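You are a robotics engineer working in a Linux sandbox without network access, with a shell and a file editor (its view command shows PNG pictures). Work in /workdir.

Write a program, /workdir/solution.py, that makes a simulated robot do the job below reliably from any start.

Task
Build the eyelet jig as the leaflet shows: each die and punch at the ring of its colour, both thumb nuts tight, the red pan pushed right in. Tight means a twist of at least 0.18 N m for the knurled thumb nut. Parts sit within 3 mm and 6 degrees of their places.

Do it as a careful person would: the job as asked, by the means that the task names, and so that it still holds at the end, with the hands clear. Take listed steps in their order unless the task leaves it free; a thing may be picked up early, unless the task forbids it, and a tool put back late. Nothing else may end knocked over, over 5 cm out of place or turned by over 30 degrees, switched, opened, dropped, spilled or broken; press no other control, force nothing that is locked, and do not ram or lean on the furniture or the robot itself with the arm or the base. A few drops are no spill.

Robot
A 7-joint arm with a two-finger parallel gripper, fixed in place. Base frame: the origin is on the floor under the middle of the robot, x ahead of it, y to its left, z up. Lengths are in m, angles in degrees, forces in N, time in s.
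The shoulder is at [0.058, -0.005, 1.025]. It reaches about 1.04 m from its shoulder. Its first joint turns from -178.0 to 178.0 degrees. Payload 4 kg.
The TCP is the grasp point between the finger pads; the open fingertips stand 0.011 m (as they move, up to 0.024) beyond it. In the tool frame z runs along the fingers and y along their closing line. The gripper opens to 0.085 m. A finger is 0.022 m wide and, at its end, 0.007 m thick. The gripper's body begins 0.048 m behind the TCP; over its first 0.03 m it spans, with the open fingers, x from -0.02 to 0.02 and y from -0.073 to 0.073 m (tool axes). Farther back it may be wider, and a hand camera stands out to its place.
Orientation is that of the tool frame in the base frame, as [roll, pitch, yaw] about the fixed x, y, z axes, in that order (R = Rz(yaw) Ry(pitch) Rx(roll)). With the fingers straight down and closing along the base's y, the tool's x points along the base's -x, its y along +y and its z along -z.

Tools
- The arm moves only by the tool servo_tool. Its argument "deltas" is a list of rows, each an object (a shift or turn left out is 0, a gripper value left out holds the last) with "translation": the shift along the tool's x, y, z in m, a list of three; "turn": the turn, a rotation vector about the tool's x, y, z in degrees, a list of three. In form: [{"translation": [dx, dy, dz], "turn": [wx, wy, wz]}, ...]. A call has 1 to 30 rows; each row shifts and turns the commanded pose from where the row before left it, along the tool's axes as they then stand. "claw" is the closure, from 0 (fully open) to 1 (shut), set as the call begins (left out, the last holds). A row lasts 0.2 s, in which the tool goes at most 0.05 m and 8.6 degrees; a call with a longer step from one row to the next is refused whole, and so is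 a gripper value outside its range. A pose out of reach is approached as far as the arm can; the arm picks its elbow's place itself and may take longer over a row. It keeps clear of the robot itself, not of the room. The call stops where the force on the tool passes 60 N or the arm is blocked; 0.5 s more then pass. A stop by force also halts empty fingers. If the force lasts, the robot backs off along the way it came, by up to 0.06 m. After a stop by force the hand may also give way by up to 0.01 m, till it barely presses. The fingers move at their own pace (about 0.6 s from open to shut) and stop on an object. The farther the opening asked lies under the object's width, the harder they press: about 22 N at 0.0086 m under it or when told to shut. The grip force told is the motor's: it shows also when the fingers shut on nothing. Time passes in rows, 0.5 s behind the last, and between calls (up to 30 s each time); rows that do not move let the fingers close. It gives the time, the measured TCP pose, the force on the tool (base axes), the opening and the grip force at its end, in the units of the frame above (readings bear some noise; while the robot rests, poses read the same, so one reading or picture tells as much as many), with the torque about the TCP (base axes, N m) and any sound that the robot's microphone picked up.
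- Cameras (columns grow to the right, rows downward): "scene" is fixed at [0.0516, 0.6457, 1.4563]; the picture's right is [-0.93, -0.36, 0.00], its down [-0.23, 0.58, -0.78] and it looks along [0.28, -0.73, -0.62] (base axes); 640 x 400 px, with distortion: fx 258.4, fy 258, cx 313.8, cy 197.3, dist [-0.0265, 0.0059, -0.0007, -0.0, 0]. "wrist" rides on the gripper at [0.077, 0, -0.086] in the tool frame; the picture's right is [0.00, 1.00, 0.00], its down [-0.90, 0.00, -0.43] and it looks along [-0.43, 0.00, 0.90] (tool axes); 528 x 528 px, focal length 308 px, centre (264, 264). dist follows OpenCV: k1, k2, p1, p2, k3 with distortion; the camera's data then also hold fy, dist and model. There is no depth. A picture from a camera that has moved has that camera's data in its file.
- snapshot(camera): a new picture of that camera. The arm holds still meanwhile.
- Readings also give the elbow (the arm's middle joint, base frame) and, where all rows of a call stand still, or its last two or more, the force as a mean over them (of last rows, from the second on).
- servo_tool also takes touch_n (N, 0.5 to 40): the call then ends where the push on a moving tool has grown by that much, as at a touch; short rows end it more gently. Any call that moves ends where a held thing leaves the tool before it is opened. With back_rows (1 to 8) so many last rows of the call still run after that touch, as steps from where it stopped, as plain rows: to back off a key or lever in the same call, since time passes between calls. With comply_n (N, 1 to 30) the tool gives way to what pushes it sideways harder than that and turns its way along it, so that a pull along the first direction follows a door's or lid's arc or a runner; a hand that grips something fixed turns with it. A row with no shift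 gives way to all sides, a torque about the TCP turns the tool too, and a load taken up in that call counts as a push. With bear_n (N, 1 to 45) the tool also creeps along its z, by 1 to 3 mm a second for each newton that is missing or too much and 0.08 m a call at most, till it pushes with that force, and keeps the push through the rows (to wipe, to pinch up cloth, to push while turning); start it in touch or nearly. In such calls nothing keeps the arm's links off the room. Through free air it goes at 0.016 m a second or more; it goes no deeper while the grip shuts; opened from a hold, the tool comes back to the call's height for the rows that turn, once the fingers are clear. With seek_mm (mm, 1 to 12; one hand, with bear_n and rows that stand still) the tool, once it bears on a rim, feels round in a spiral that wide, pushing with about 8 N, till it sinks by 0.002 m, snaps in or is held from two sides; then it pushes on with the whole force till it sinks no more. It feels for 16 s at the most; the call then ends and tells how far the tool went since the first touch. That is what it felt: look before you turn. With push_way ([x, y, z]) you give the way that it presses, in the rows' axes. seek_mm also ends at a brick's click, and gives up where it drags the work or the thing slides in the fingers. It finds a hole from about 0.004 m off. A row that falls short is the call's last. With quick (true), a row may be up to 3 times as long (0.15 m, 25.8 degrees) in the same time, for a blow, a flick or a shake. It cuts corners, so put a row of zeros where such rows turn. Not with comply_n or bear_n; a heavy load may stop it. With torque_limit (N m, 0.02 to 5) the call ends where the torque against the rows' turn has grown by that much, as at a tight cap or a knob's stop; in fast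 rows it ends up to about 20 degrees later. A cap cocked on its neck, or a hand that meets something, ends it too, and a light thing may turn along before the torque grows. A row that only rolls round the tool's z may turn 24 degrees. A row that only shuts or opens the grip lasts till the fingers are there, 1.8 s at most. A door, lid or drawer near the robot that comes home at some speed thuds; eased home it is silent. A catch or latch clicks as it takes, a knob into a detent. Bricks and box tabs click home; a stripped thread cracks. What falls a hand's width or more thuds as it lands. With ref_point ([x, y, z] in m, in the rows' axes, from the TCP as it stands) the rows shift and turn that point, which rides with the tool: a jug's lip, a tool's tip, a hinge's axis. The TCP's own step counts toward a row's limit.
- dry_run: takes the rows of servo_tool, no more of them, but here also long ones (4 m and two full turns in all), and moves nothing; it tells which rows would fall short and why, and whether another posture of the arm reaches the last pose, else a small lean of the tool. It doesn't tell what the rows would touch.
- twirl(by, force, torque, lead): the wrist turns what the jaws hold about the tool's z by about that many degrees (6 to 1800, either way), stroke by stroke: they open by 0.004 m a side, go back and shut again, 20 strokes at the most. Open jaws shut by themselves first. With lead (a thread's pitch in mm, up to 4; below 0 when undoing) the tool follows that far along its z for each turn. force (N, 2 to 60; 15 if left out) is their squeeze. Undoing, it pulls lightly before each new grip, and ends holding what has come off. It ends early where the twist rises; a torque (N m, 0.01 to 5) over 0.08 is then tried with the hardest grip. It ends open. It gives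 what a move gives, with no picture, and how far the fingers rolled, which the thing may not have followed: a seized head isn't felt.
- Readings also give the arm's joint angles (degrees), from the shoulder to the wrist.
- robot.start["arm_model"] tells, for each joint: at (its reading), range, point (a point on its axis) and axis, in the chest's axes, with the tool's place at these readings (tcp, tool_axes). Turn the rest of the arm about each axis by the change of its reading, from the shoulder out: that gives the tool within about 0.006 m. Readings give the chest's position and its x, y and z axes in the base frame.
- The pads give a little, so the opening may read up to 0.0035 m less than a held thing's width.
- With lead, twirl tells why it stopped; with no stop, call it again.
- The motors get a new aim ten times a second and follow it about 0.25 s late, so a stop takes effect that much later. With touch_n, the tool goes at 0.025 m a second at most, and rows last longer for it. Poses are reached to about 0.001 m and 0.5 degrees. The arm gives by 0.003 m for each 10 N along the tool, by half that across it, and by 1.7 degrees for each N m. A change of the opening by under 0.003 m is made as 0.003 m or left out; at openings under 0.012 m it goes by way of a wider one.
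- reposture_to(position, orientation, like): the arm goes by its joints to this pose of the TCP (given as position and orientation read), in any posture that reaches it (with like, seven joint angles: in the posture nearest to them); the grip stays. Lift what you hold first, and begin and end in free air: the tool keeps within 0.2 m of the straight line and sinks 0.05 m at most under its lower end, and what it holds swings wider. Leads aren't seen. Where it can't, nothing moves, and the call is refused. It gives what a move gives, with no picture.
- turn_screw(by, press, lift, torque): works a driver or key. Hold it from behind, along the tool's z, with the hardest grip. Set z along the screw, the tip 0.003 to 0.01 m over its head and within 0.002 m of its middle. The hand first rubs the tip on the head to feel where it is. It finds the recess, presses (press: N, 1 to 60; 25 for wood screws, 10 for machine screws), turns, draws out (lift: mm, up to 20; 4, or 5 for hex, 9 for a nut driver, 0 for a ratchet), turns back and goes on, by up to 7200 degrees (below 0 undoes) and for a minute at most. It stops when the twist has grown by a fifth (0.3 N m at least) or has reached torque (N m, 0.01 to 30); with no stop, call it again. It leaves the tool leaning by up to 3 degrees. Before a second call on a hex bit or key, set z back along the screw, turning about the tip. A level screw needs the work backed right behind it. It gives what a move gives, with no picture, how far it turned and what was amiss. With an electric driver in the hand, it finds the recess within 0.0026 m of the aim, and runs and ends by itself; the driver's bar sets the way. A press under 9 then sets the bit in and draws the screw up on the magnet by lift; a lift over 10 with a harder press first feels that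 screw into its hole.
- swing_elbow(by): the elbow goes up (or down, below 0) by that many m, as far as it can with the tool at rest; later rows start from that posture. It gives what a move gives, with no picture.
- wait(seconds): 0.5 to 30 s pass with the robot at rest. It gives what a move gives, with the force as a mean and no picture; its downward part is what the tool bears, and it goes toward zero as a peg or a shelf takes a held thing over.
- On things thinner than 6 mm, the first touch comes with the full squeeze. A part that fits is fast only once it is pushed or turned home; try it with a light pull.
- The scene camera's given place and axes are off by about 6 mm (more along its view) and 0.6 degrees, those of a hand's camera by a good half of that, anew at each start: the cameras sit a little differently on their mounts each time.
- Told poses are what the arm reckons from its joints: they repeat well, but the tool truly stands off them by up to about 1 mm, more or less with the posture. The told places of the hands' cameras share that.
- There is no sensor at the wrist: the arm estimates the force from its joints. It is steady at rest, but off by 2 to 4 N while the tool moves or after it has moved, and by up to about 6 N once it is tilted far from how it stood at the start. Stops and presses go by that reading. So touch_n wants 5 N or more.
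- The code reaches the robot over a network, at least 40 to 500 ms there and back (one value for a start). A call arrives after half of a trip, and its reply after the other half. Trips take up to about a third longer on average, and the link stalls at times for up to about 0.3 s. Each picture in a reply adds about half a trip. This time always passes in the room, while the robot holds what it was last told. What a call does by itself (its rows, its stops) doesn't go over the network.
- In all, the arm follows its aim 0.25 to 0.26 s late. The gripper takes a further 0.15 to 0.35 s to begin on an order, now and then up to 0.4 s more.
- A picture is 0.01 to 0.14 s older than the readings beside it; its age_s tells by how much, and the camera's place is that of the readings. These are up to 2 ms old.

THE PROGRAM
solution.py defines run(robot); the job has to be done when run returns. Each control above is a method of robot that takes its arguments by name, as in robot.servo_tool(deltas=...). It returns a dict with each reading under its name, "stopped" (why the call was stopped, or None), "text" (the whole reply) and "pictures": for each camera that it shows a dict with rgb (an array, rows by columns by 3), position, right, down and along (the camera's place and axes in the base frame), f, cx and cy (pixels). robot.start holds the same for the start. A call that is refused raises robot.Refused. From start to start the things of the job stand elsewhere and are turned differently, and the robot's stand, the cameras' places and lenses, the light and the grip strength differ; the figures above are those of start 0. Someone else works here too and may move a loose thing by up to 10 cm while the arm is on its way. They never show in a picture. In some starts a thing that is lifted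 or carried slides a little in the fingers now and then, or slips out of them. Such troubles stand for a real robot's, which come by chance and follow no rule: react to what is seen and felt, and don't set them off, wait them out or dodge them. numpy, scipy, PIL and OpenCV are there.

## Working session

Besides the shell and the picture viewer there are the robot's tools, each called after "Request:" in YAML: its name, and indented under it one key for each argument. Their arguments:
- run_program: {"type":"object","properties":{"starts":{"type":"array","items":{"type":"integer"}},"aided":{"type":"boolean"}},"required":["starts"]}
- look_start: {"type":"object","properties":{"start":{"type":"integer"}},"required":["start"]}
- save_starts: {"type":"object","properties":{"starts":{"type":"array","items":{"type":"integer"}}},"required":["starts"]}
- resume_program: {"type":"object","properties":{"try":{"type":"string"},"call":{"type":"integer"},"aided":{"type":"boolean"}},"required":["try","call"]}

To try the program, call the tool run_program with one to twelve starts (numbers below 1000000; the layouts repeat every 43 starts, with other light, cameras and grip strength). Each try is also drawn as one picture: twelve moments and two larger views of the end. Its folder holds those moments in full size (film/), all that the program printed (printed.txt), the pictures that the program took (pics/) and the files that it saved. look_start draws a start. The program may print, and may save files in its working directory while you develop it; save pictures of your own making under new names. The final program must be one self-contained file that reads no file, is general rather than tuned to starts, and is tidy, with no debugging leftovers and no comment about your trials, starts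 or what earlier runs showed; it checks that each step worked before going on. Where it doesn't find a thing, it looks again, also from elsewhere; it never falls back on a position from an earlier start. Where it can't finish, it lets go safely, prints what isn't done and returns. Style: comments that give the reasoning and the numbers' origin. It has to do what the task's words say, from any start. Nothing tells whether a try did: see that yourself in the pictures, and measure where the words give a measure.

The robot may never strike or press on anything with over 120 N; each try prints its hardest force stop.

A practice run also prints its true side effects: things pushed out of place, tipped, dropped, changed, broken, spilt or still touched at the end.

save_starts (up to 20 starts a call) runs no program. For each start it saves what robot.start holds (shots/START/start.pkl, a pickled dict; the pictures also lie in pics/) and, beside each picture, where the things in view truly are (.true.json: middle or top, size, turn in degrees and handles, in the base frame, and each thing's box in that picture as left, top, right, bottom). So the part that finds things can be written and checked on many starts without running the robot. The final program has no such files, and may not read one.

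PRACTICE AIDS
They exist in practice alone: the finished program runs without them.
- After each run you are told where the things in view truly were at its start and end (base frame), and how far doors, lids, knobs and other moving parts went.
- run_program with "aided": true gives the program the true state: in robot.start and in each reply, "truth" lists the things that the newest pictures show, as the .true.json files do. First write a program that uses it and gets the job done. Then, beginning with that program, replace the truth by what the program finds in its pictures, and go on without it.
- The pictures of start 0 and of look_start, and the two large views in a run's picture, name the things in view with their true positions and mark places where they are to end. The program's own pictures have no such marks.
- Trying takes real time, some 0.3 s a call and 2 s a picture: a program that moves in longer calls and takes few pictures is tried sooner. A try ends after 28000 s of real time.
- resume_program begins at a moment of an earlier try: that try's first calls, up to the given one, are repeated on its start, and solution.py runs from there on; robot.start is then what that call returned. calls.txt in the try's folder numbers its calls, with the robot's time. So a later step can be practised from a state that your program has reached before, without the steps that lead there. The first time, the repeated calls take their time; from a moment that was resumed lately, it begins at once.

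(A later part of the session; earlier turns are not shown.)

```bash
cd /workdir && cat src/f_plan.py
```

```text
# ---------------------------------------------------------------------------
# Planning
# ---------------------------------------------------------------------------

# Where a part is held: the axis along which the fingers close, the width there, the ends of the
# line on which the pads may bear (mm), and a cost for all but the best place.
GRIPS = {
    "die": [(0, 21.6, (0, 0, 11), (0, 0, 20.7), 0)],
    "punch": [(0, 19.6, (0, 0, 52.5), (0, 0, 62.5), 0), (0, 10.8, (0, 0, 20), (0, 0, 38), 6)],
    "spacer": [(0, 18.4, (0, 0, 8), (0, 0, 29.8), 0), (2, 29.8, (0, -9, 15), (0, 9, 15), 4)],
    "nut": [(0, 25.4, (0, 0, 5), (0, 0, 14), 0), (2, 14, (0, -8, 7), (0, 8, 7), 4)],
    "bridge": [(1, 28, (0, 0, 0), (0, 0, 16), 0), (2, 16, (0, -14, 8), (0, 14, 8), 0)],
    "pan": [(0, 11.4, (0, -49, 0), (0, -49, 14), 0), (0, 58, (0, 0, 0), (0, 0, 14.5), 3)],
    "base": [(1, 75, (x, 0, 22), (x, 0, BASE_TOP), abs(x) / 15) for x in (0, -30, 30)],
}
# Beyond these tilts the camera or the wrist would be on the bench; only a punch is held higher.
TILTS = (0, 10, 20, 30, 40, 50, 60, -10, -20, -30, -38)
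PLAY = 10 * MM  # how much wider than a part the fingers come and go
HOVER = 55 * MM  # how far back the hand stops for a last look
LIFT = 30 * MM  # clears the block's deepest hole and the pan's rim
CLEAR = 1.5 * MM  # the least gap to anything; poses are known to about 1 mm
AMPLE = 12 * MM  # the gap that is kept to the sides on the way, and that makes a grasp free of cost
HEADROOM = 15 * MM  # the gap that is kept below; the arm cuts corners by up to half of it


class Room:
    """The things and the fixtures that the hand and its load have to keep clear of."""

    def __init__(self, things, fixtures, bench_z):
        self.fixtures, self.bench_z = fixtures, bench_z
        self.skins = [thing.skin for thing in things]
        self.middles = np.array([thing.middle for thing in things]).reshape(-1, 3)
        self.reach = np.array([thing.shape.radius for thing in things]) + AMPLE

    def gaps(self, body):
        """The body's distance from the bench, and from each obstacle that may be near."""
        skin = body.skin
        gaps = [skin[:, 2].min() - self.bench_z]
        # Fixtures are known less well than parts.
        gaps += [fixture.distance(skin).min() - 2 * MM for fixture in self.fixtures]
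        near = np.flatnonzero(body.distance(self.middles) < self.reach)
        return np.array(gaps + [body.distance(self.skins[i]).min() for i in near])

    def crowding(self, bodies):
        """0 if all the bodies have ample room, more the tighter it is, inf if one clashes."""
        worst = 0.0
        for body in bodies:
            gaps = self.gaps(body)
            if gaps.min() < CLEAR:
                return np.inf
            worst = max(worst, 4 * ((1 - gaps[1:] / AMPLE).clip(0) ** 2).sum())
        return worst


class Grasp:
    """A tool pose (p, R) on a part; `held` is the part in the tool's frame."""

    def __init__(self, part, p, R, width, cost):
        self.p, self.R, self.width, self.cost = p, R, width, cost
        self.held = part.at((part.p - p) @ R, R.T @ part.R)

    def pose_for(self, goal):
        return pose_for(self.held, goal)


def carried(held, p, R):
    return held.at(p + R @ held.p, R @ held.R)


def pose_for(held, goal):
    """The tool pose that brings the held part to the goal."""
    R = goal.R @ held.R.T
    return goal.p - R @ held.p, R


def grasps(part, arm, bench_z, tilts=TILTS, step=15):
    """All reachable ways to take the part with a level closing line, cheapest first."""
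    spins = [part]
    if part.kind not in LARGE:
        # A round part is given the spin that puts its x on the closing line.
        axis = part.R[:, 2]
        ways = range(0, 180, step) if abs(axis[2]) > 0.99 else [bearing(axis) + 90]
        sides = [np.cross(axis, level(way)) / norm(np.cross(axis, level(way))) for way in ways]
        spins = [part.at(part.p, np.c_[np.cross(side, axis), side, axis]) for side in sides]
    found = []
    for spun, (axis, width, *ends, extra) in itertools.product(spins, GRIPS[part.kind]):
        if abs(spun.R[2, axis]) > 0.35:
            continue
        line, tip = spun.world(np.linspace(*ends, 21) * MM), fingertip(width * MM)
        for side, tilt in itertools.product((-90, 90), tilts):
            R = tool_frame(bearing(spun.R[:, axis]) + side, tilt)
            strain = arm.strain(line[10] - R[:, 2] * tip, R)
            if strain == np.inf:
                continue
            # The line's middle lies `inset` behind the fingertips and `aside` of the pads' middle.
            for inset, aside in itertools.product((14, 10, 7, 5, 3, 2), (0, -4, 4, -7, 7, -9, 9)):
                p = line[10] - R @ (aside * MM, 0, tip - inset * MM)
                x, _, z = ((line - p) @ R).T
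                bearing_on = (np.abs(x) < PAD_HALF - CLEAR) & (z < tip - CLEAR)
                contact = bearing_on.mean() * norm(line[0] - line[-1]) / MM
                lowest = p[2] + R[2, 2] * tip - abs(R[2, 0]) * PAD_HALF
                if contact >= 4 and lowest > bench_z + CLEAR:
                    cost = (abs(tilt) / 8 + 2 * strain + max(9 - contact, 0) + abs(aside) / 3
                            + max(5 - inset, 0) / 2 + extra)
                    found.append(Grasp(spun, p, R, width * MM, cost))
    return sorted(found, key=lambda grasp: grasp.cost)


class Goal:
    """A pose for a part, and the part's shifts from it on its way there."""

    def __init__(self, part, way, cost=0.0):
        self.part, self.way, self.cost = part, way, cost


def from_above(height):
    return [UP * height * share for share in (0, 0.3, 0.6, 1)]


def placing_cost(grasp, goal, arm, room):
    """What it costs to lower the part to the goal, open the fingers and draw them out."""
    p, R = grasp.pose_for(goal.part)
    strain = max(arm.strain(p + shift, R) for shift in (goal.way[0], goal.way[-1]))
    if strain == np.inf:
        return np.inf
    opened = (hand(p + UP * rise, R, grasp.width + PLAY) for rise in (0, 0.015, 0.04))
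    shut = (hand(p + shift, R, grasp.width) for shift in goal.way)
    return 2 * strain + arm.shyness(p, R) + room.crowding(itertools.chain(shut, opened))


def taking_cost(grasp, arm, room, lift):
    """What it costs to come along the tool's axis with open fingers, shut them and lift."""
    p, R = grasp.p, grasp.R
    if np.inf in (arm.strain(p + UP * lift, R), arm.strain(p - R[:, 2] * HOVER, R)):
        return np.inf
    if hand(p, R, grasp.width + PLAY).shape.distance(grasp.held.skin).min() < CLEAR:
        return np.inf
    opened = (hand(p - R[:, 2] * HOVER * share, R, grasp.width + PLAY) for share in (0, 0.2, 0.5, 1))
    shut = (hand(p + UP * lift * share, R, grasp.width) for share in (0, 0.5, 1))
    return arm.shyness(p, R) + room.crowding(itertools.chain(opened, shut))


def plan_transfer(part, goals, arm, room, floor, step=15):
    """The cheapest (grasp, goal) that takes the part to one of the goals, or None.
    The fingertips stay above the height `floor`."""
    best, least, plan, known = np.inf, 0.0, None, {}
    for grasp in grasps(part, arm, floor, step=step):
        # No grasp is likely to make the placing much cheaper than it has been so far.
        if grasp.cost + least + 0.3 >= best:
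            break
        # Grasps of a round part from different sides come to the same at the goal.
        held = tuple(np.round(np.r_[grasp.held.p / MM, grasp.held.R.ravel() * 20]))
        if known.get(held) == []:
            continue
        taking = grasp.cost + taking_cost(grasp, arm, room, LIFT)
        if taking + least >= best:
            continue
        if held not in known:
            known[held], poses = [], [grasp.pose_for(goal.part) for goal in goals]
            # Goals on the bench come by the hundred, best first; a few good ones are enough.
            for goal, pose in zip(goals, poses):
                if len(known[held]) < 24 and taking + goal.cost < best + 2:
                    cost = goal.cost + placing_cost(grasp, goal, arm, room)
                    known[held] += [(cost, arm.joints(*pose)[6], goal)] if cost < np.inf else []
        roll = arm.joints(grasp.p, grasp.R)[6]
        for cost, roll_there, goal in known[held]:
            total = taking + cost + abs(roll_there - roll) / 150
            if total < best:
                best, least, plan = total, min(cost, 3.0), (grasp, goal)
    # A part in a nook may be open to a narrow range of headings only.
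    return plan if plan or known or step == 5 else plan_transfer(part, goals, arm, room, floor, 5)


class Relief:
    """The heights of all that stands in a room, each thing widened by the gap kept on the way."""

    CELL, SIZE = 4 * MM, 350

    def __init__(self, room, centre):
        self.corner = centre[:2] - self.CELL * self.SIZE / 2
        points = np.vstack(room.skins + [fixture.skin for fixture in room.fixtures])
        heights = np.full((self.SIZE, self.SIZE), room.bench_z, np.float32)
        np.maximum.at(heights, self.cells(points), points[:, 2])
        across = 2 * round(AMPLE / self.CELL) + 1
        self.heights = cv2.dilate(heights, cv2.getStructuringElement(cv2.MORPH_ELLIPSE, (across,) * 2))

    def cells(self, points):
        index = ((points[..., :2] - self.corner) / self.CELL).astype(int).clip(0, self.SIZE - 1)
        return index[..., 0], index[..., 1]

    def lowest(self, track, bodies):
        """For each point of a track, the tool's least height with its body's points there."""
        return (self.heights[self.cells(track[:, None] + bodies)] - bodies[..., 2]).max(1)


def turnings(R0, R1):
    """Both ways round from one tool frame to another: the degrees, and the frame at a share."""
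    def split(frame):
        axis = np.cross(-UP, frame[:, 2])
        lean = axis / max(norm(axis), 1e-9) * math.acos(np.clip(-frame[2, 2], -1, 1))
        return lean, bearing((turned(-lean) @ frame)[:, 0])

    def frame(swing, share):
        return turned(lean0 + (lean1 - lean0) * share) @ tool_frame(heading0 + swing * share)

    (lean0, heading0), (lean1, heading1) = split(R0), split(R1)
    short = wrap(heading1 - heading0)
    return [(abs(swing) + math.degrees(norm(lean1 - lean0)), functools.partial(frame, swing))
            for swing in (short, short - math.copysign(360, short))]


def pace(points, turn, step):
    """How many rows it takes to each of the points, at `step` and 7 degrees a row at most."""
    rows = np.maximum(np.linalg.norm(np.diff(points, axis=0), axis=1) / step,
                      turn / 7 / (len(points) - 1))
    return np.r_[0, np.cumsum(rows)]


def paced(points, turn, frame, step):
    """A pose for each row along the points, with two slower rows at each end."""
    rows = pace(points, turn, step)
    if rows[-1] < 0.01:
        return []
    count = math.ceil(rows[-1]) + 2
    speeds = np.minimum(np.minimum(np.arange(count) + 1, count - np.arange(count)), 3)
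    at = np.interp(np.cumsum(speeds) / speeds.sum() * rows[-1], rows, np.linspace(0, 1, len(rows)))
    shares = np.linspace(0, 1, len(points))
    return [(np.array([np.interp(share, shares, axis) for axis in points.T]), frame(share))
            for share in at]


def plan_route(arm, room, end, width, held=None, inland=None):
    """Poses from the arm's aim to the end pose: up, across and down; or None.

    The empty hand keeps above the punches' height if it can reach so, in case one was moved.
    A part is carried slowly, low and round things rather than over them, so that it stays on
    the bench should it slip out. `inland` tells how far points are from the bench's edges.
    """
    (p0, R0), (p1, R1) = (arm.aim_p, arm.aim_R), end
    relief = Relief(room, (p0 + p1) / 2)
    body = np.vstack([hand(*end, width).shape.skin] + ([held.skin] if held else []))
    step, floors = (0.018, [0]) if held else (0.035, [0.085, 0.04, 0])
    bends = lattice(*[spread(0.24, 0.08 if held else 0.24)] * 2, [0])
    for turn, frame in turnings(R0, R1):
        shares = np.linspace(0, 1, max(round(norm(p1 - p0) / 0.01) + 20, round(turn / 4)))
        bodies = body @ np.array([frame(share).T for share in shares])
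        under = bodies[..., 2].min(1)
        # The path rises by 20 mm from one point to the next at most, and a point early.
        ramp = 0.02 * (np.abs(np.subtract.outer(*[np.arange(len(shares))] * 2)) - 1).clip(0)
        options = []
        for bend in bends:
            track = p0 + np.outer(shares, p1 - p0) + np.outer(2 * shares * (1 - shares), bend)
            lowest = relief.lowest(track, bodies) + HEADROOM
            for floor in floors:
                z = np.maximum(lowest + floor / 4, room.bench_z + HEADROOM + floor - under)
                z = (z - ramp).max(1)
                path = np.c_[track[:, :2], z if held else np.maximum(z, track[:, 2])]
                whole = np.vstack([p0, path, p1])
                risk = 1 - 5 * floor
                if held:
                    fall = (whole[:, 2] + np.r_[under[0], under, under[-1]] - room.bench_z) / 0.02
                    risk = 1 + fall[1:] * (1 + (0.1 - inland(whole[1:])).clip(0) / 0.04)
                options.append((np.sum(risk * np.diff(pace(whole, turn, step))), path))
        for _, path in sorted(options, key=lambda option: option[0]):
            poses = (paced(np.array([p0, path[0]]), 0, lambda _: R0, step)
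                     + paced(path, turn, frame, step)
                     + paced(np.array([path[-1], p1]), 0, lambda _: R1, step))
            if not poses or arm.can_follow(poses):
                return poses
    return None


def plan_of(shape):
    """Points that stand for the shape's plan, 8 mm apart."""
    return np.unique(np.round(shape / (8 * MM)) * (8 * MM, 8 * MM, 0), axis=0)


def rim_of(x0, x1, y0, y1, *_):
    """Points round a box's plan (mm)."""
    corners = np.array([(x0, y0, 0), (x1, y0, 0), (x1, y1, 0), (x0, y1, 0)]) * MM
    return np.vstack([np.linspace(a, b, 2 + int(norm(b - a) / (8 * MM)))
                      for a, b in zip(corners, np.roll(corners, 1, axis=0))])


def distance_map(chart, points):
    """For each of the chart's cells, how far it is from the nearest of the points, seen from above."""
    index = np.round(chart.index(points)).astype(int).clip(0, len(chart.steps) - 1)
    empty = np.ones(chart.cells.shape[:2], bool)
    empty[index[:, 0], index[:, 1]] = False
    return ndimage.distance_transform_edt(empty) * chart.cell


def resting_goals(part, tilts, drop, ground, taken, arm):
    """Goals on free bench within easy reach, the roomiest and nearest first."""
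    chart = ground.chart
    free = np.minimum(ground.inland, distance_map(chart, taken))
    spots = chart.cells[::6, ::6][free[::6, ::6] > 0.02]
    radius = np.linalg.norm((spots - arm.shoulder)[:, :2], axis=1)
    costs = (np.linalg.norm(spots - part.p, axis=1) / 0.15 + (radius - 0.62).clip(0) / 0.02
             + (0.42 - radius).clip(0) / 0.02)
    models = [at_rest(part.kind, part.colour, tilt) for tilt in tilts]
    models = [model.at(rot(2, yaw) @ model.p, rot(2, yaw) @ model.R)
              for model in models for yaw in range(0, 360, 15)]
    room = np.array([chart.read(free, spots[:, None] + plan_of(model.skin)).min(1)
                     for model in models]).T
    costs = np.where(room > 8 * MM, costs[:, None] + (0.05 - room).clip(0) / 0.01, np.inf)
    goals = []
    while len(goals) < 200 and costs.size and costs.min() < np.inf:
        spot = costs.min(1).argmin()
        goals += [Goal(model.at(model.p + spots[spot] + UP * drop), from_above(HEADROOM), cost)
                  for model, cost in zip(models, costs[spot]) if cost < np.inf]
        costs[np.linalg.norm(spots - spots[spot], axis=1) < 0.03] = np.inf
    return sorted(goals, key=lambda goal: goal.cost)


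# The base's plan, and the lane in which the pan and the fingers start before its slot.
FOOTPRINT = np.vstack([rim_of(*BASE_BODY), rim_of(*APRON)])
LANE = lattice(spread(30, 10), np.arange(-134, -60, 8), [0]) * MM
PAN_RUN = 68 * MM  # from the pan's home till its tray is 5 mm clear of the slot


def pan_goal(base):
    """The slot is 2.5 mm higher than the pan, so the pan runs in 1.2 mm above its floor."""
    pan = Thing("pan", base.world(np.array(PAN_HOME) * MM + UP * 1.2 * MM), base.R, "red")
    out = -base.R[:, 1] * PAN_RUN
    return Goal(pan, [0 * out, out / 2, out, out + UP * HEADROOM])


def sliding(base, site):
    """The base's poses on its way to the site, at most 8 mm and 3 degrees apart."""
    turn = wrap(site.yaw - base.yaw)
    count = max(1, math.ceil(norm(site.p - base.p) / (8 * MM)), math.ceil(abs(turn) / 3))
    return [base.at(base.p + (site.p - base.p) * i / count, rot(2, base.yaw + turn * i / count))
            for i in range(count + 1)]


def plan_slide(base, site, arm, room):
    """The grasp with which the base can be slid to the site, or None."""
    stops = sliding(base, site)
    stops = stops[::4] + stops[-1:]
    for grasp in grasps(base, arm, room.bench_z, [0]):
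        poses = [grasp.pose_for(stop) for stop in stops]
        hovers = [(p + UP * HOVER, R) for p, R in (poses[0], poses[-1])]
        if all(arm.strain(*pose) < np.inf for pose in poses + hovers):
            rolls = [arm.joints(*pose)[6] for pose in poses]
            hands = [hand(*pose, OPEN) for pose in poses + hovers]
            if np.abs(np.diff(rolls)).max() < 90 and room.crowding(hands) < np.inf:
                return grasp
    return None


def in_the_way(part, points):
    """Whether a part on the bench is within 6 mm of any of these points, seen from above."""
    near = points[np.linalg.norm((points - part.middle)[:, :2], axis=1) < part.shape.radius + 6 * MM]
    return len(near) > 0 and KDTree(near[:, :2]).query(part.skin[:, :2])[0].min() < 6 * MM


def plan_site(base, with_pan, fixed, loose, ground, arm, room):
    """Where to build: the base's pose, the points it sweeps on its way there, and the pan's lane.

    The studs must be in reach of the upright hand, and the pan needs its lane. The base stays
    if it can, else it goes the shortest way that disturbs the fewest loose parts. `room` holds
    the fixed things only.
    """
    chart, solid = ground.chart, ground.room
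    for thing in fixed:
        solid = np.minimum(solid, distance_map(chart, thing.skin))
    for wall in room.fixtures[:-1]:
        gaps = wall.distance(chart.cells[::2, ::2].reshape(-1, 3) + UP * 5 * MM)
        solid = np.minimum(solid, cv2.resize(gaps.reshape(chart.cells[::2, ::2].shape[:2]),
                                             solid.shape))
    lane = LANE if with_pan else LANE[:0]
    clutter = [distance_map(chart, part.skin) for part in loose]
    shifts = lattice(spread(0.14, 0.01), spread(0.1, 0.02), [0]) @ chart.R.T
    options = []
    for turn in spread(180, 10)[1:]:
        R = rot(2, base.yaw + turn)
        points = (base.p + shifts)[:, None] + np.vstack([FOOTPRINT, lane]) @ R.T
        studs = (base.p + shifts - arm.shoulder)[:, None] + np.outer((-1, 1), R[:, 0]) * STUD_X * MM
        radius = np.linalg.norm(studs[..., :2], axis=2).max(1)
        gap = np.minimum(chart.read(solid, points).min(1),
                         chart.read(ground.inland, points[:, :len(FOOTPRINT)]).min(1))
        stays = (turn == 0) & ~shifts.any(1)
        # The arm is straight at 0.72 m. A new site has more to spare, as sliding is not exact.
        good = np.where(stays, (gap > 0) & (radius < 0.695), (gap > 8 * MM) & (radius < 0.685))
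        cost = (np.linalg.norm(shifts, axis=1) / 0.03 + abs(turn) / 30 + 20
                + (radius - 0.65).clip(0) / 0.015 + (0.025 - gap).clip(0) / 0.008) * ~stays
        options += [(cost[i], base.at(base.p + shifts[i], R)) for i in np.flatnonzero(good)]
    best, plan = np.inf, None
    start_gap = min(chart.read(solid, base.world(FOOTPRINT)).min() - MM, 4 * MM)
    for cost, site in sorted(options, key=lambda option: option[0]):
        if cost >= best:
            break
        swept = np.vstack([stop.world(FOOTPRINT) for stop in sliding(base, site)])
        if chart.read(solid, swept).min() < start_gap:
            continue
        swept = swept if cost else swept[:0]
        needed = np.vstack([swept, site.world(lane)])
        total = cost + 1.5 * sum(chart.read(near, needed).min(initial=9) < 6 * MM for near in clutter)
        if total >= best or (cost and not plan_slide(base, site, arm, room)):
            continue
        if with_pan:
            goal, there = pan_goal(site), Room(fixed + [site], room.fixtures, room.bench_z)
            total += min((grasp.cost + placing_cost(grasp, goal, arm, there) for grasp in grasps(
                goal.part, arm, room.bench_z + APRON_TOP * MM, [0])[:4]), default=np.inf) / 2
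        if total < best:
            best, plan = total, (site, swept, site.world(lane))
    return plan
```

```bash
cd /workdir && cat src/g_bench.py
```

```text
# ---------------------------------------------------------------------------
# Keeping track of the bench
# ---------------------------------------------------------------------------

TOUCH = 6  # N; the force estimate wanders by up to 4 N while the arm moves


class Seat:
    """A part's place on the base (mm); the part first meets the jig `entry` short of it.

    `short` is how far the part in the seat is from its place, and None while the seat is empty.
    """

    def __init__(self, kind, colour, place, entry):
        self.kind, self.colour = kind, colour
        self.place, self.entry = np.array(place) * MM, entry * MM
        self.way = np.array([0.0, -1.0, 0.0]) if kind == "pan" else UP
        self.short, self.done = None, False

    def part(self, base, short=0.0):
        return Thing(self.kind, base.world(self.place + self.way * short), base.R, self.colour)

    def takes(self, part):
        return (part.kind, part.colour) == (self.kind, self.colour)

    def goals(self, base):
        if self.kind == "pan":
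            return [pan_goal(base)]
        part = self.part(base)
        return [Goal(part.at(part.p, rot(2, turn) @ part.R), from_above(self.entry + 7 * MM))
                for turn in range(0, 360, 180 if self.kind == "bridge" else 15)]

    def measure(self, base, views, others, shorts=None):
        """The likeliest of these values of `short` by the pictures, or None if no part shows.
        A part has about 0.7 mm of play in its seat."""
        shorts = np.arange(-2 * MM, self.entry + 20 * MM, MM) if shorts is None else shorts
        play = lattice(*[spread(0.7 * MM, 0.7 * MM)] * 2, [0]) @ base.R.T
        play = play[np.abs(play @ base.R @ self.way) < 1e-6]
        scores = [agreement(self.part(base, short), views, others, play).max() for short in shorts]
        short = shorts[np.argmax(scores)]
        # A nut's knurl and its like colour hide its edges against the bridge.
        score = max(scores) + 0.15 * (self.kind == "nut")
        there = recognised(score, self.part(base, short), views, others)
        return max(short, 0.0) if there and short < self.entry - 1.5 * MM else None


def leaflet_steps(brass_side):
    """The seats in the leaflet's order. The dies' shanks are 11 mm long, the spacers 30 mm."""
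    rings = (("brass", brass_side * RING_X), ("black", -brass_side * RING_X))
    studs, bridge = (-STUD_X, STUD_X), BASE_TOP + 30
    return ([Seat("pan", "red", PAN_HOME, 63)]
            + [Seat("die", colour, (x, 0, BASE_TOP - 11), 11) for colour, x in rings]
            + [Seat("spacer", "steel", (x, 0, BASE_TOP), STUD_TOP - BASE_TOP) for x in studs]
            + [Seat("bridge", "steel", (0, 0, bridge), STUD_TOP - bridge)]
            + [Seat("nut", "steel", (x, 0, bridge + 16), STUD_TOP - bridge - 16) for x in studs]
            + [Seat("punch", colour, (x, 0, BASE_TOP + 10), 36) for colour, x in rings])


class Bench:
    """What is known of the bench, and the looking that keeps it up to date."""

    def __init__(self, arm):
        self.arm = arm
        self.base, self.ground, self.back = None, None, 0.0
        self.loose, self.walls, self.seats = [], [], leaflet_steps(-1)
        self.held = None  # the part in the fingers, in the tool's frame

    @property
    def in_hand(self):
        """A list with the held part, or an empty one."""
        return [carried(self.held, self.arm.p, self.arm.R)] if self.held else []

    def seated(self, but=None):
        return [seat.part(self.base, seat.short) for seat in self.seats
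                if seat.short is not None and seat is not but]

    def things(self, but=None):
        """All that stands on the bench, but for one thing or the part in one seat."""
        return [thing for thing in [self.base] + self.loose + self.seated(but) if thing is not but]

    def stage(self):
        """The unfinished seats of the leaflet's current step."""
        todo = [seat for seat in self.seats if not seat.done]
        return [seat for seat in todo if seat.kind == todo[0].kind]

    def missing(self):
        wanted = [(seat.kind, seat.colour) for seat in self.seats if seat.short is None]
        for part in self.loose:
            if (part.kind, part.colour) in wanted:
                wanted.remove((part.kind, part.colour))
        return wanted

    def room(self, things):
        return Room(things, self.walls + [self.ground] * bool(self.ground), self.base.p[2])

    def travel(self, route):
        for first in range(0, len(route), 30):
            stop = self.arm.follow(route[first:first + 30])
            if stop:
                raise Setback(stop)
            self.arm.raise_elbow()

    def go(self, p, R):
        route = plan_route(self.arm, self.room(self.things()), (p, R), self.arm.width, self.held,
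                           self.ground and self.ground.from_edges)
        if route is None:
            raise Setback("there is no clear way")
        self.travel(route)

    def look_at(self, target, swing, distance, lean=0, shift=(0, 0)):
        """A list with a view of the target, or an empty one if the hand can't get there."""
        arm, room = self.arm, self.room(self.things())
        for more in (0, 10, 20):
            pose = arm.gaze(target, swing, distance, lean + more, shift)
            if pose and room.gaps(hand(*pose, OPEN)).min() > AMPLE:
                route = plan_route(arm, room, pose, arm.width)
                if route is not None:
                    self.travel(route)
                    return [arm.look()]
        return []

    def look_about(self, target, distance):
        """Views of the target from four sides."""
        side = self.side()
        self.arm.grip(OPEN)
        return [view for swing, lean in ((125, 0), (45, 20), (-45, 0), (-125, 20))
                for view in self.look_at(target, side * swing, distance, lean)]

    def side(self):
        """+1 or -1: the way in which the camera is now swung round from the far side."""
        return math.copysign(1, wrap(bearing(self.arm.R[:, 0]) - self.arm.azimuth(self.arm.p)))

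    def find_base(self):
        """Looks ahead, left and right from shoulder height, which is above the leaflets.
        Views 30 degrees apart overlap by the base's length; each new search starts elsewhere."""
        arm = self.arm
        height = arm.shoulder[2] + 0.055
        arm.line(np.r_[arm.aim_p[:2], max(arm.aim_p[2], height)])
        arm.grip(OPEN)
        for azimuth in np.array([12, 42, 72, 102, 57, 27, -3, -33, -63]) + 11 * (len(arm.mishaps) % 3):
            R = rot(2, azimuth) @ rot(1, -8) @ tool_frame(self.side() * 90)
            arm.repose(np.r_[(arm.shoulder + level(azimuth) * 0.5)[:2], height], R)
            view = arm.look()
            self.base = spot_base(view)
            if self.base:
                self.walls, self.back = find_leaflets([view], self.base, arm.azimuth(self.base.p))
                return
        raise Setback("the base is not to be seen")

    def fit_mount(self, views, freedom):
        """Fits the base and the camera's mount together. The mount's likely error is the robot's."""
        likely, found = np.diag([4 * MM] * 3 + [0.006] * 3), []
        for view in views:
            score, base = fit(self.base, [view], (), 9 * MM, spread(2, 1), freedom_of(z=5))
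            found += matches(base, [view], (), 1.5) if score > 0.5 else []
        if len(found) < 4:
            raise Setback("the base is not where it seemed")
        self.base = settle_on(self.base, found, freedom, 1.0, likely)
        views = [match[0] for match in found]
        for reach in (3.0, 2.0, 1.5):
            found = matches(self.base, views, (), reach)
            self.base = settle_on(self.base, found, freedom, reach / 3, likely)
        if min(agreement(self.base, [view])[0] for view in views) < 0.5:
            raise Setback("the base was moved")

    def feel_height(self):
        """Pictures can't tell a high bench from a low camera, so the shut fingers feel the base."""
        arm, top = self.arm, self.base.world(UP * BASE_TOP * MM)
        outward = level(arm.azimuth(top))
        across = self.base.R[:, 1] * math.copysign(1, self.base.R[:, 1] @ outward)
        p = top - across * 0.024 + UP * fingertip(0)
        poses = [(p, tool_frame(bearing(across) + turn, 0)) for turn in (90, -90, 0)]
        p, R = min(poses, key=lambda pose: arm.strain(*pose) + 0.1 * norm(pose[1] - arm.R))
        self.go(p + UP * 0.07, R)
        arm.grip(0)
        touched = arm.line(p + UP * 0.025) or arm.line(p - UP * 0.02, step=2 * MM, touch_n=TOUCH)
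        error = arm.p[2] - p[2]
        arm.line(p + UP * 0.07)
        arm.grip(OPEN)
        if not touched or abs(error) > 0.019:
            raise Setback("the base's top is not where it seemed")
        self.base = self.base.at(self.base.p + UP * error)

    def scan(self, lines):
        """Views along the bench; a line is how far behind the base it runs, and the hand's lean."""
        views, R = [], rot(2, self.back)
        for behind, lean in lines:
            side = -self.side() if views else self.side()
            along = math.copysign(1, (self.arm.p - self.base.p) @ R[:, 1])
            # The parts lie within 0.3 m of the base, and the camera looks 0.1 m to one side.
            for aside in np.linspace(0.28, -0.28, 5) * along:
                views += self.look_at(self.base.p + R @ (behind, aside, 0), side * 90, 0.23, lean)
        return views

    def calibrate(self):
        """Finds the base, the bench's height and the camera's mount."""
        self.loose, self.ground = [], None
        self.arm.mount[:] = 0
        self.find_base()
        top, side, views = self.base.world(UP * BASE_TOP * MM), self.side(), []
        # Views from four sides, with the base in different corners, tell the mount's six errors.
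        for swing, shift in zip((135, 45, -45, -135), [(-0.03, 0.05), (0, -0.04)] * 2):
            views += self.look_at(top, side * swing, 0.14, shift=shift)
        self.fit_mount(views, freedom_of(z=8))
        self.feel_height()
        views += self.scan([(0.03, 0), (-0.09, 15)])
        self.fit_mount(showing(self.base, views, 12), freedom_of())
        chart = Chart(showing(self.base, views), top, 0.05, yaw=self.base.yaw)
        brass = chart.share(BRASS)
        self.seats = leaflet_steps(np.sign(brass.sum(1) @ np.sign(chart.steps)) or -1)
        return views

    def locate_base(self, views):
        score, base = fit(self.base, showing(self.base, views), self.loose + self.seated(),
                          8 * MM, spread(6, 2))
        if score < 0.55:
            found = find_parts(views, self.base.p, 0.2, [("base", "blue")], self.walls[1:])
            if not found:
                raise Setback("the base is not where it was")
            base = found[0]
        self.base = base

    def take_stock(self, views, centre, reach):
        """Forgets the loose things within reach of a point, and finds what is there now."""
        if len(showing(self.base, views)) > 1:
            self.locate_base(views)
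            for seat in self.stage():
                # A nut that was felt on its stud can't have left it.
                if seat.kind != "nut" or seat.short is None:
                    seat.short = seat.measure(self.base, showing(self.base, views), self.things(seat))
        self.loose = [part for part in self.loose if norm((part.middle - centre)[:2]) > reach
                      or len(showing(part, views)) < 3]
        wanted = self.missing() + [("block", "wood")] * all(part.kind != "block" for part in self.loose)
        self.loose += find_parts(views, centre, reach + 0.09, wanted, self.things() + self.walls[1:])

    def survey(self, views=None):
        """Looks over the whole bench; again, and from elsewhere, while a part is missing."""
        views = views or self.scan([(0.03, 0), (-0.09, 15)])
        for lines in ([], [(0.1, 25), (-0.16, 0)]):
            views += self.scan(lines)
            self.walls, self.back = find_leaflets(views, self.base, self.back)
            self.take_stock(views, self.base.p, 0.34)
            if not self.missing():
                break
        self.ground = Ground(views, self.base.p, self.back, self.things() + self.walls[1:])

    def look_round(self, spot):
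        """Brings one spot up to date, and the whole bench if a part is missing then."""
        spot = np.r_[spot[:2], self.base.p[2]]
        self.take_stock(self.look_about(spot, 0.2), spot, 0.08)
        if self.missing():
            self.survey()

    def check_base(self, view):
        """Sees that the base is where it was, unless the hand hides it."""
        others = self.things(self.base) + self.in_hand
        if len(view.outline(self.base, others)[0]) > 40:
            score, base = fit(self.base, [view], others, 2 * MM, ROUND, freedom_of(1.5, 1.5, yaw=0.5))
            if score < 0.4:
                raise Setback("the base is not where it was")
            self.base = base

    def confirm(self):
        """A last look at the finished jig. The pan and the punches are not clamped, so their
        seats are opened again if they are 3 mm out or more."""
        views = self.look_about(self.base.world(UP * BASE_TOP * MM), 0.2)
        self.locate_base(views)
        for seat in self.seats:
            if seat.kind in ("pan", "punch"):
                seat.short = seat.measure(self.base, views, self.things(seat))
                seat.done = seat.short is not None and seat.short < 2.5 * MM
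        return not self.stage()
```

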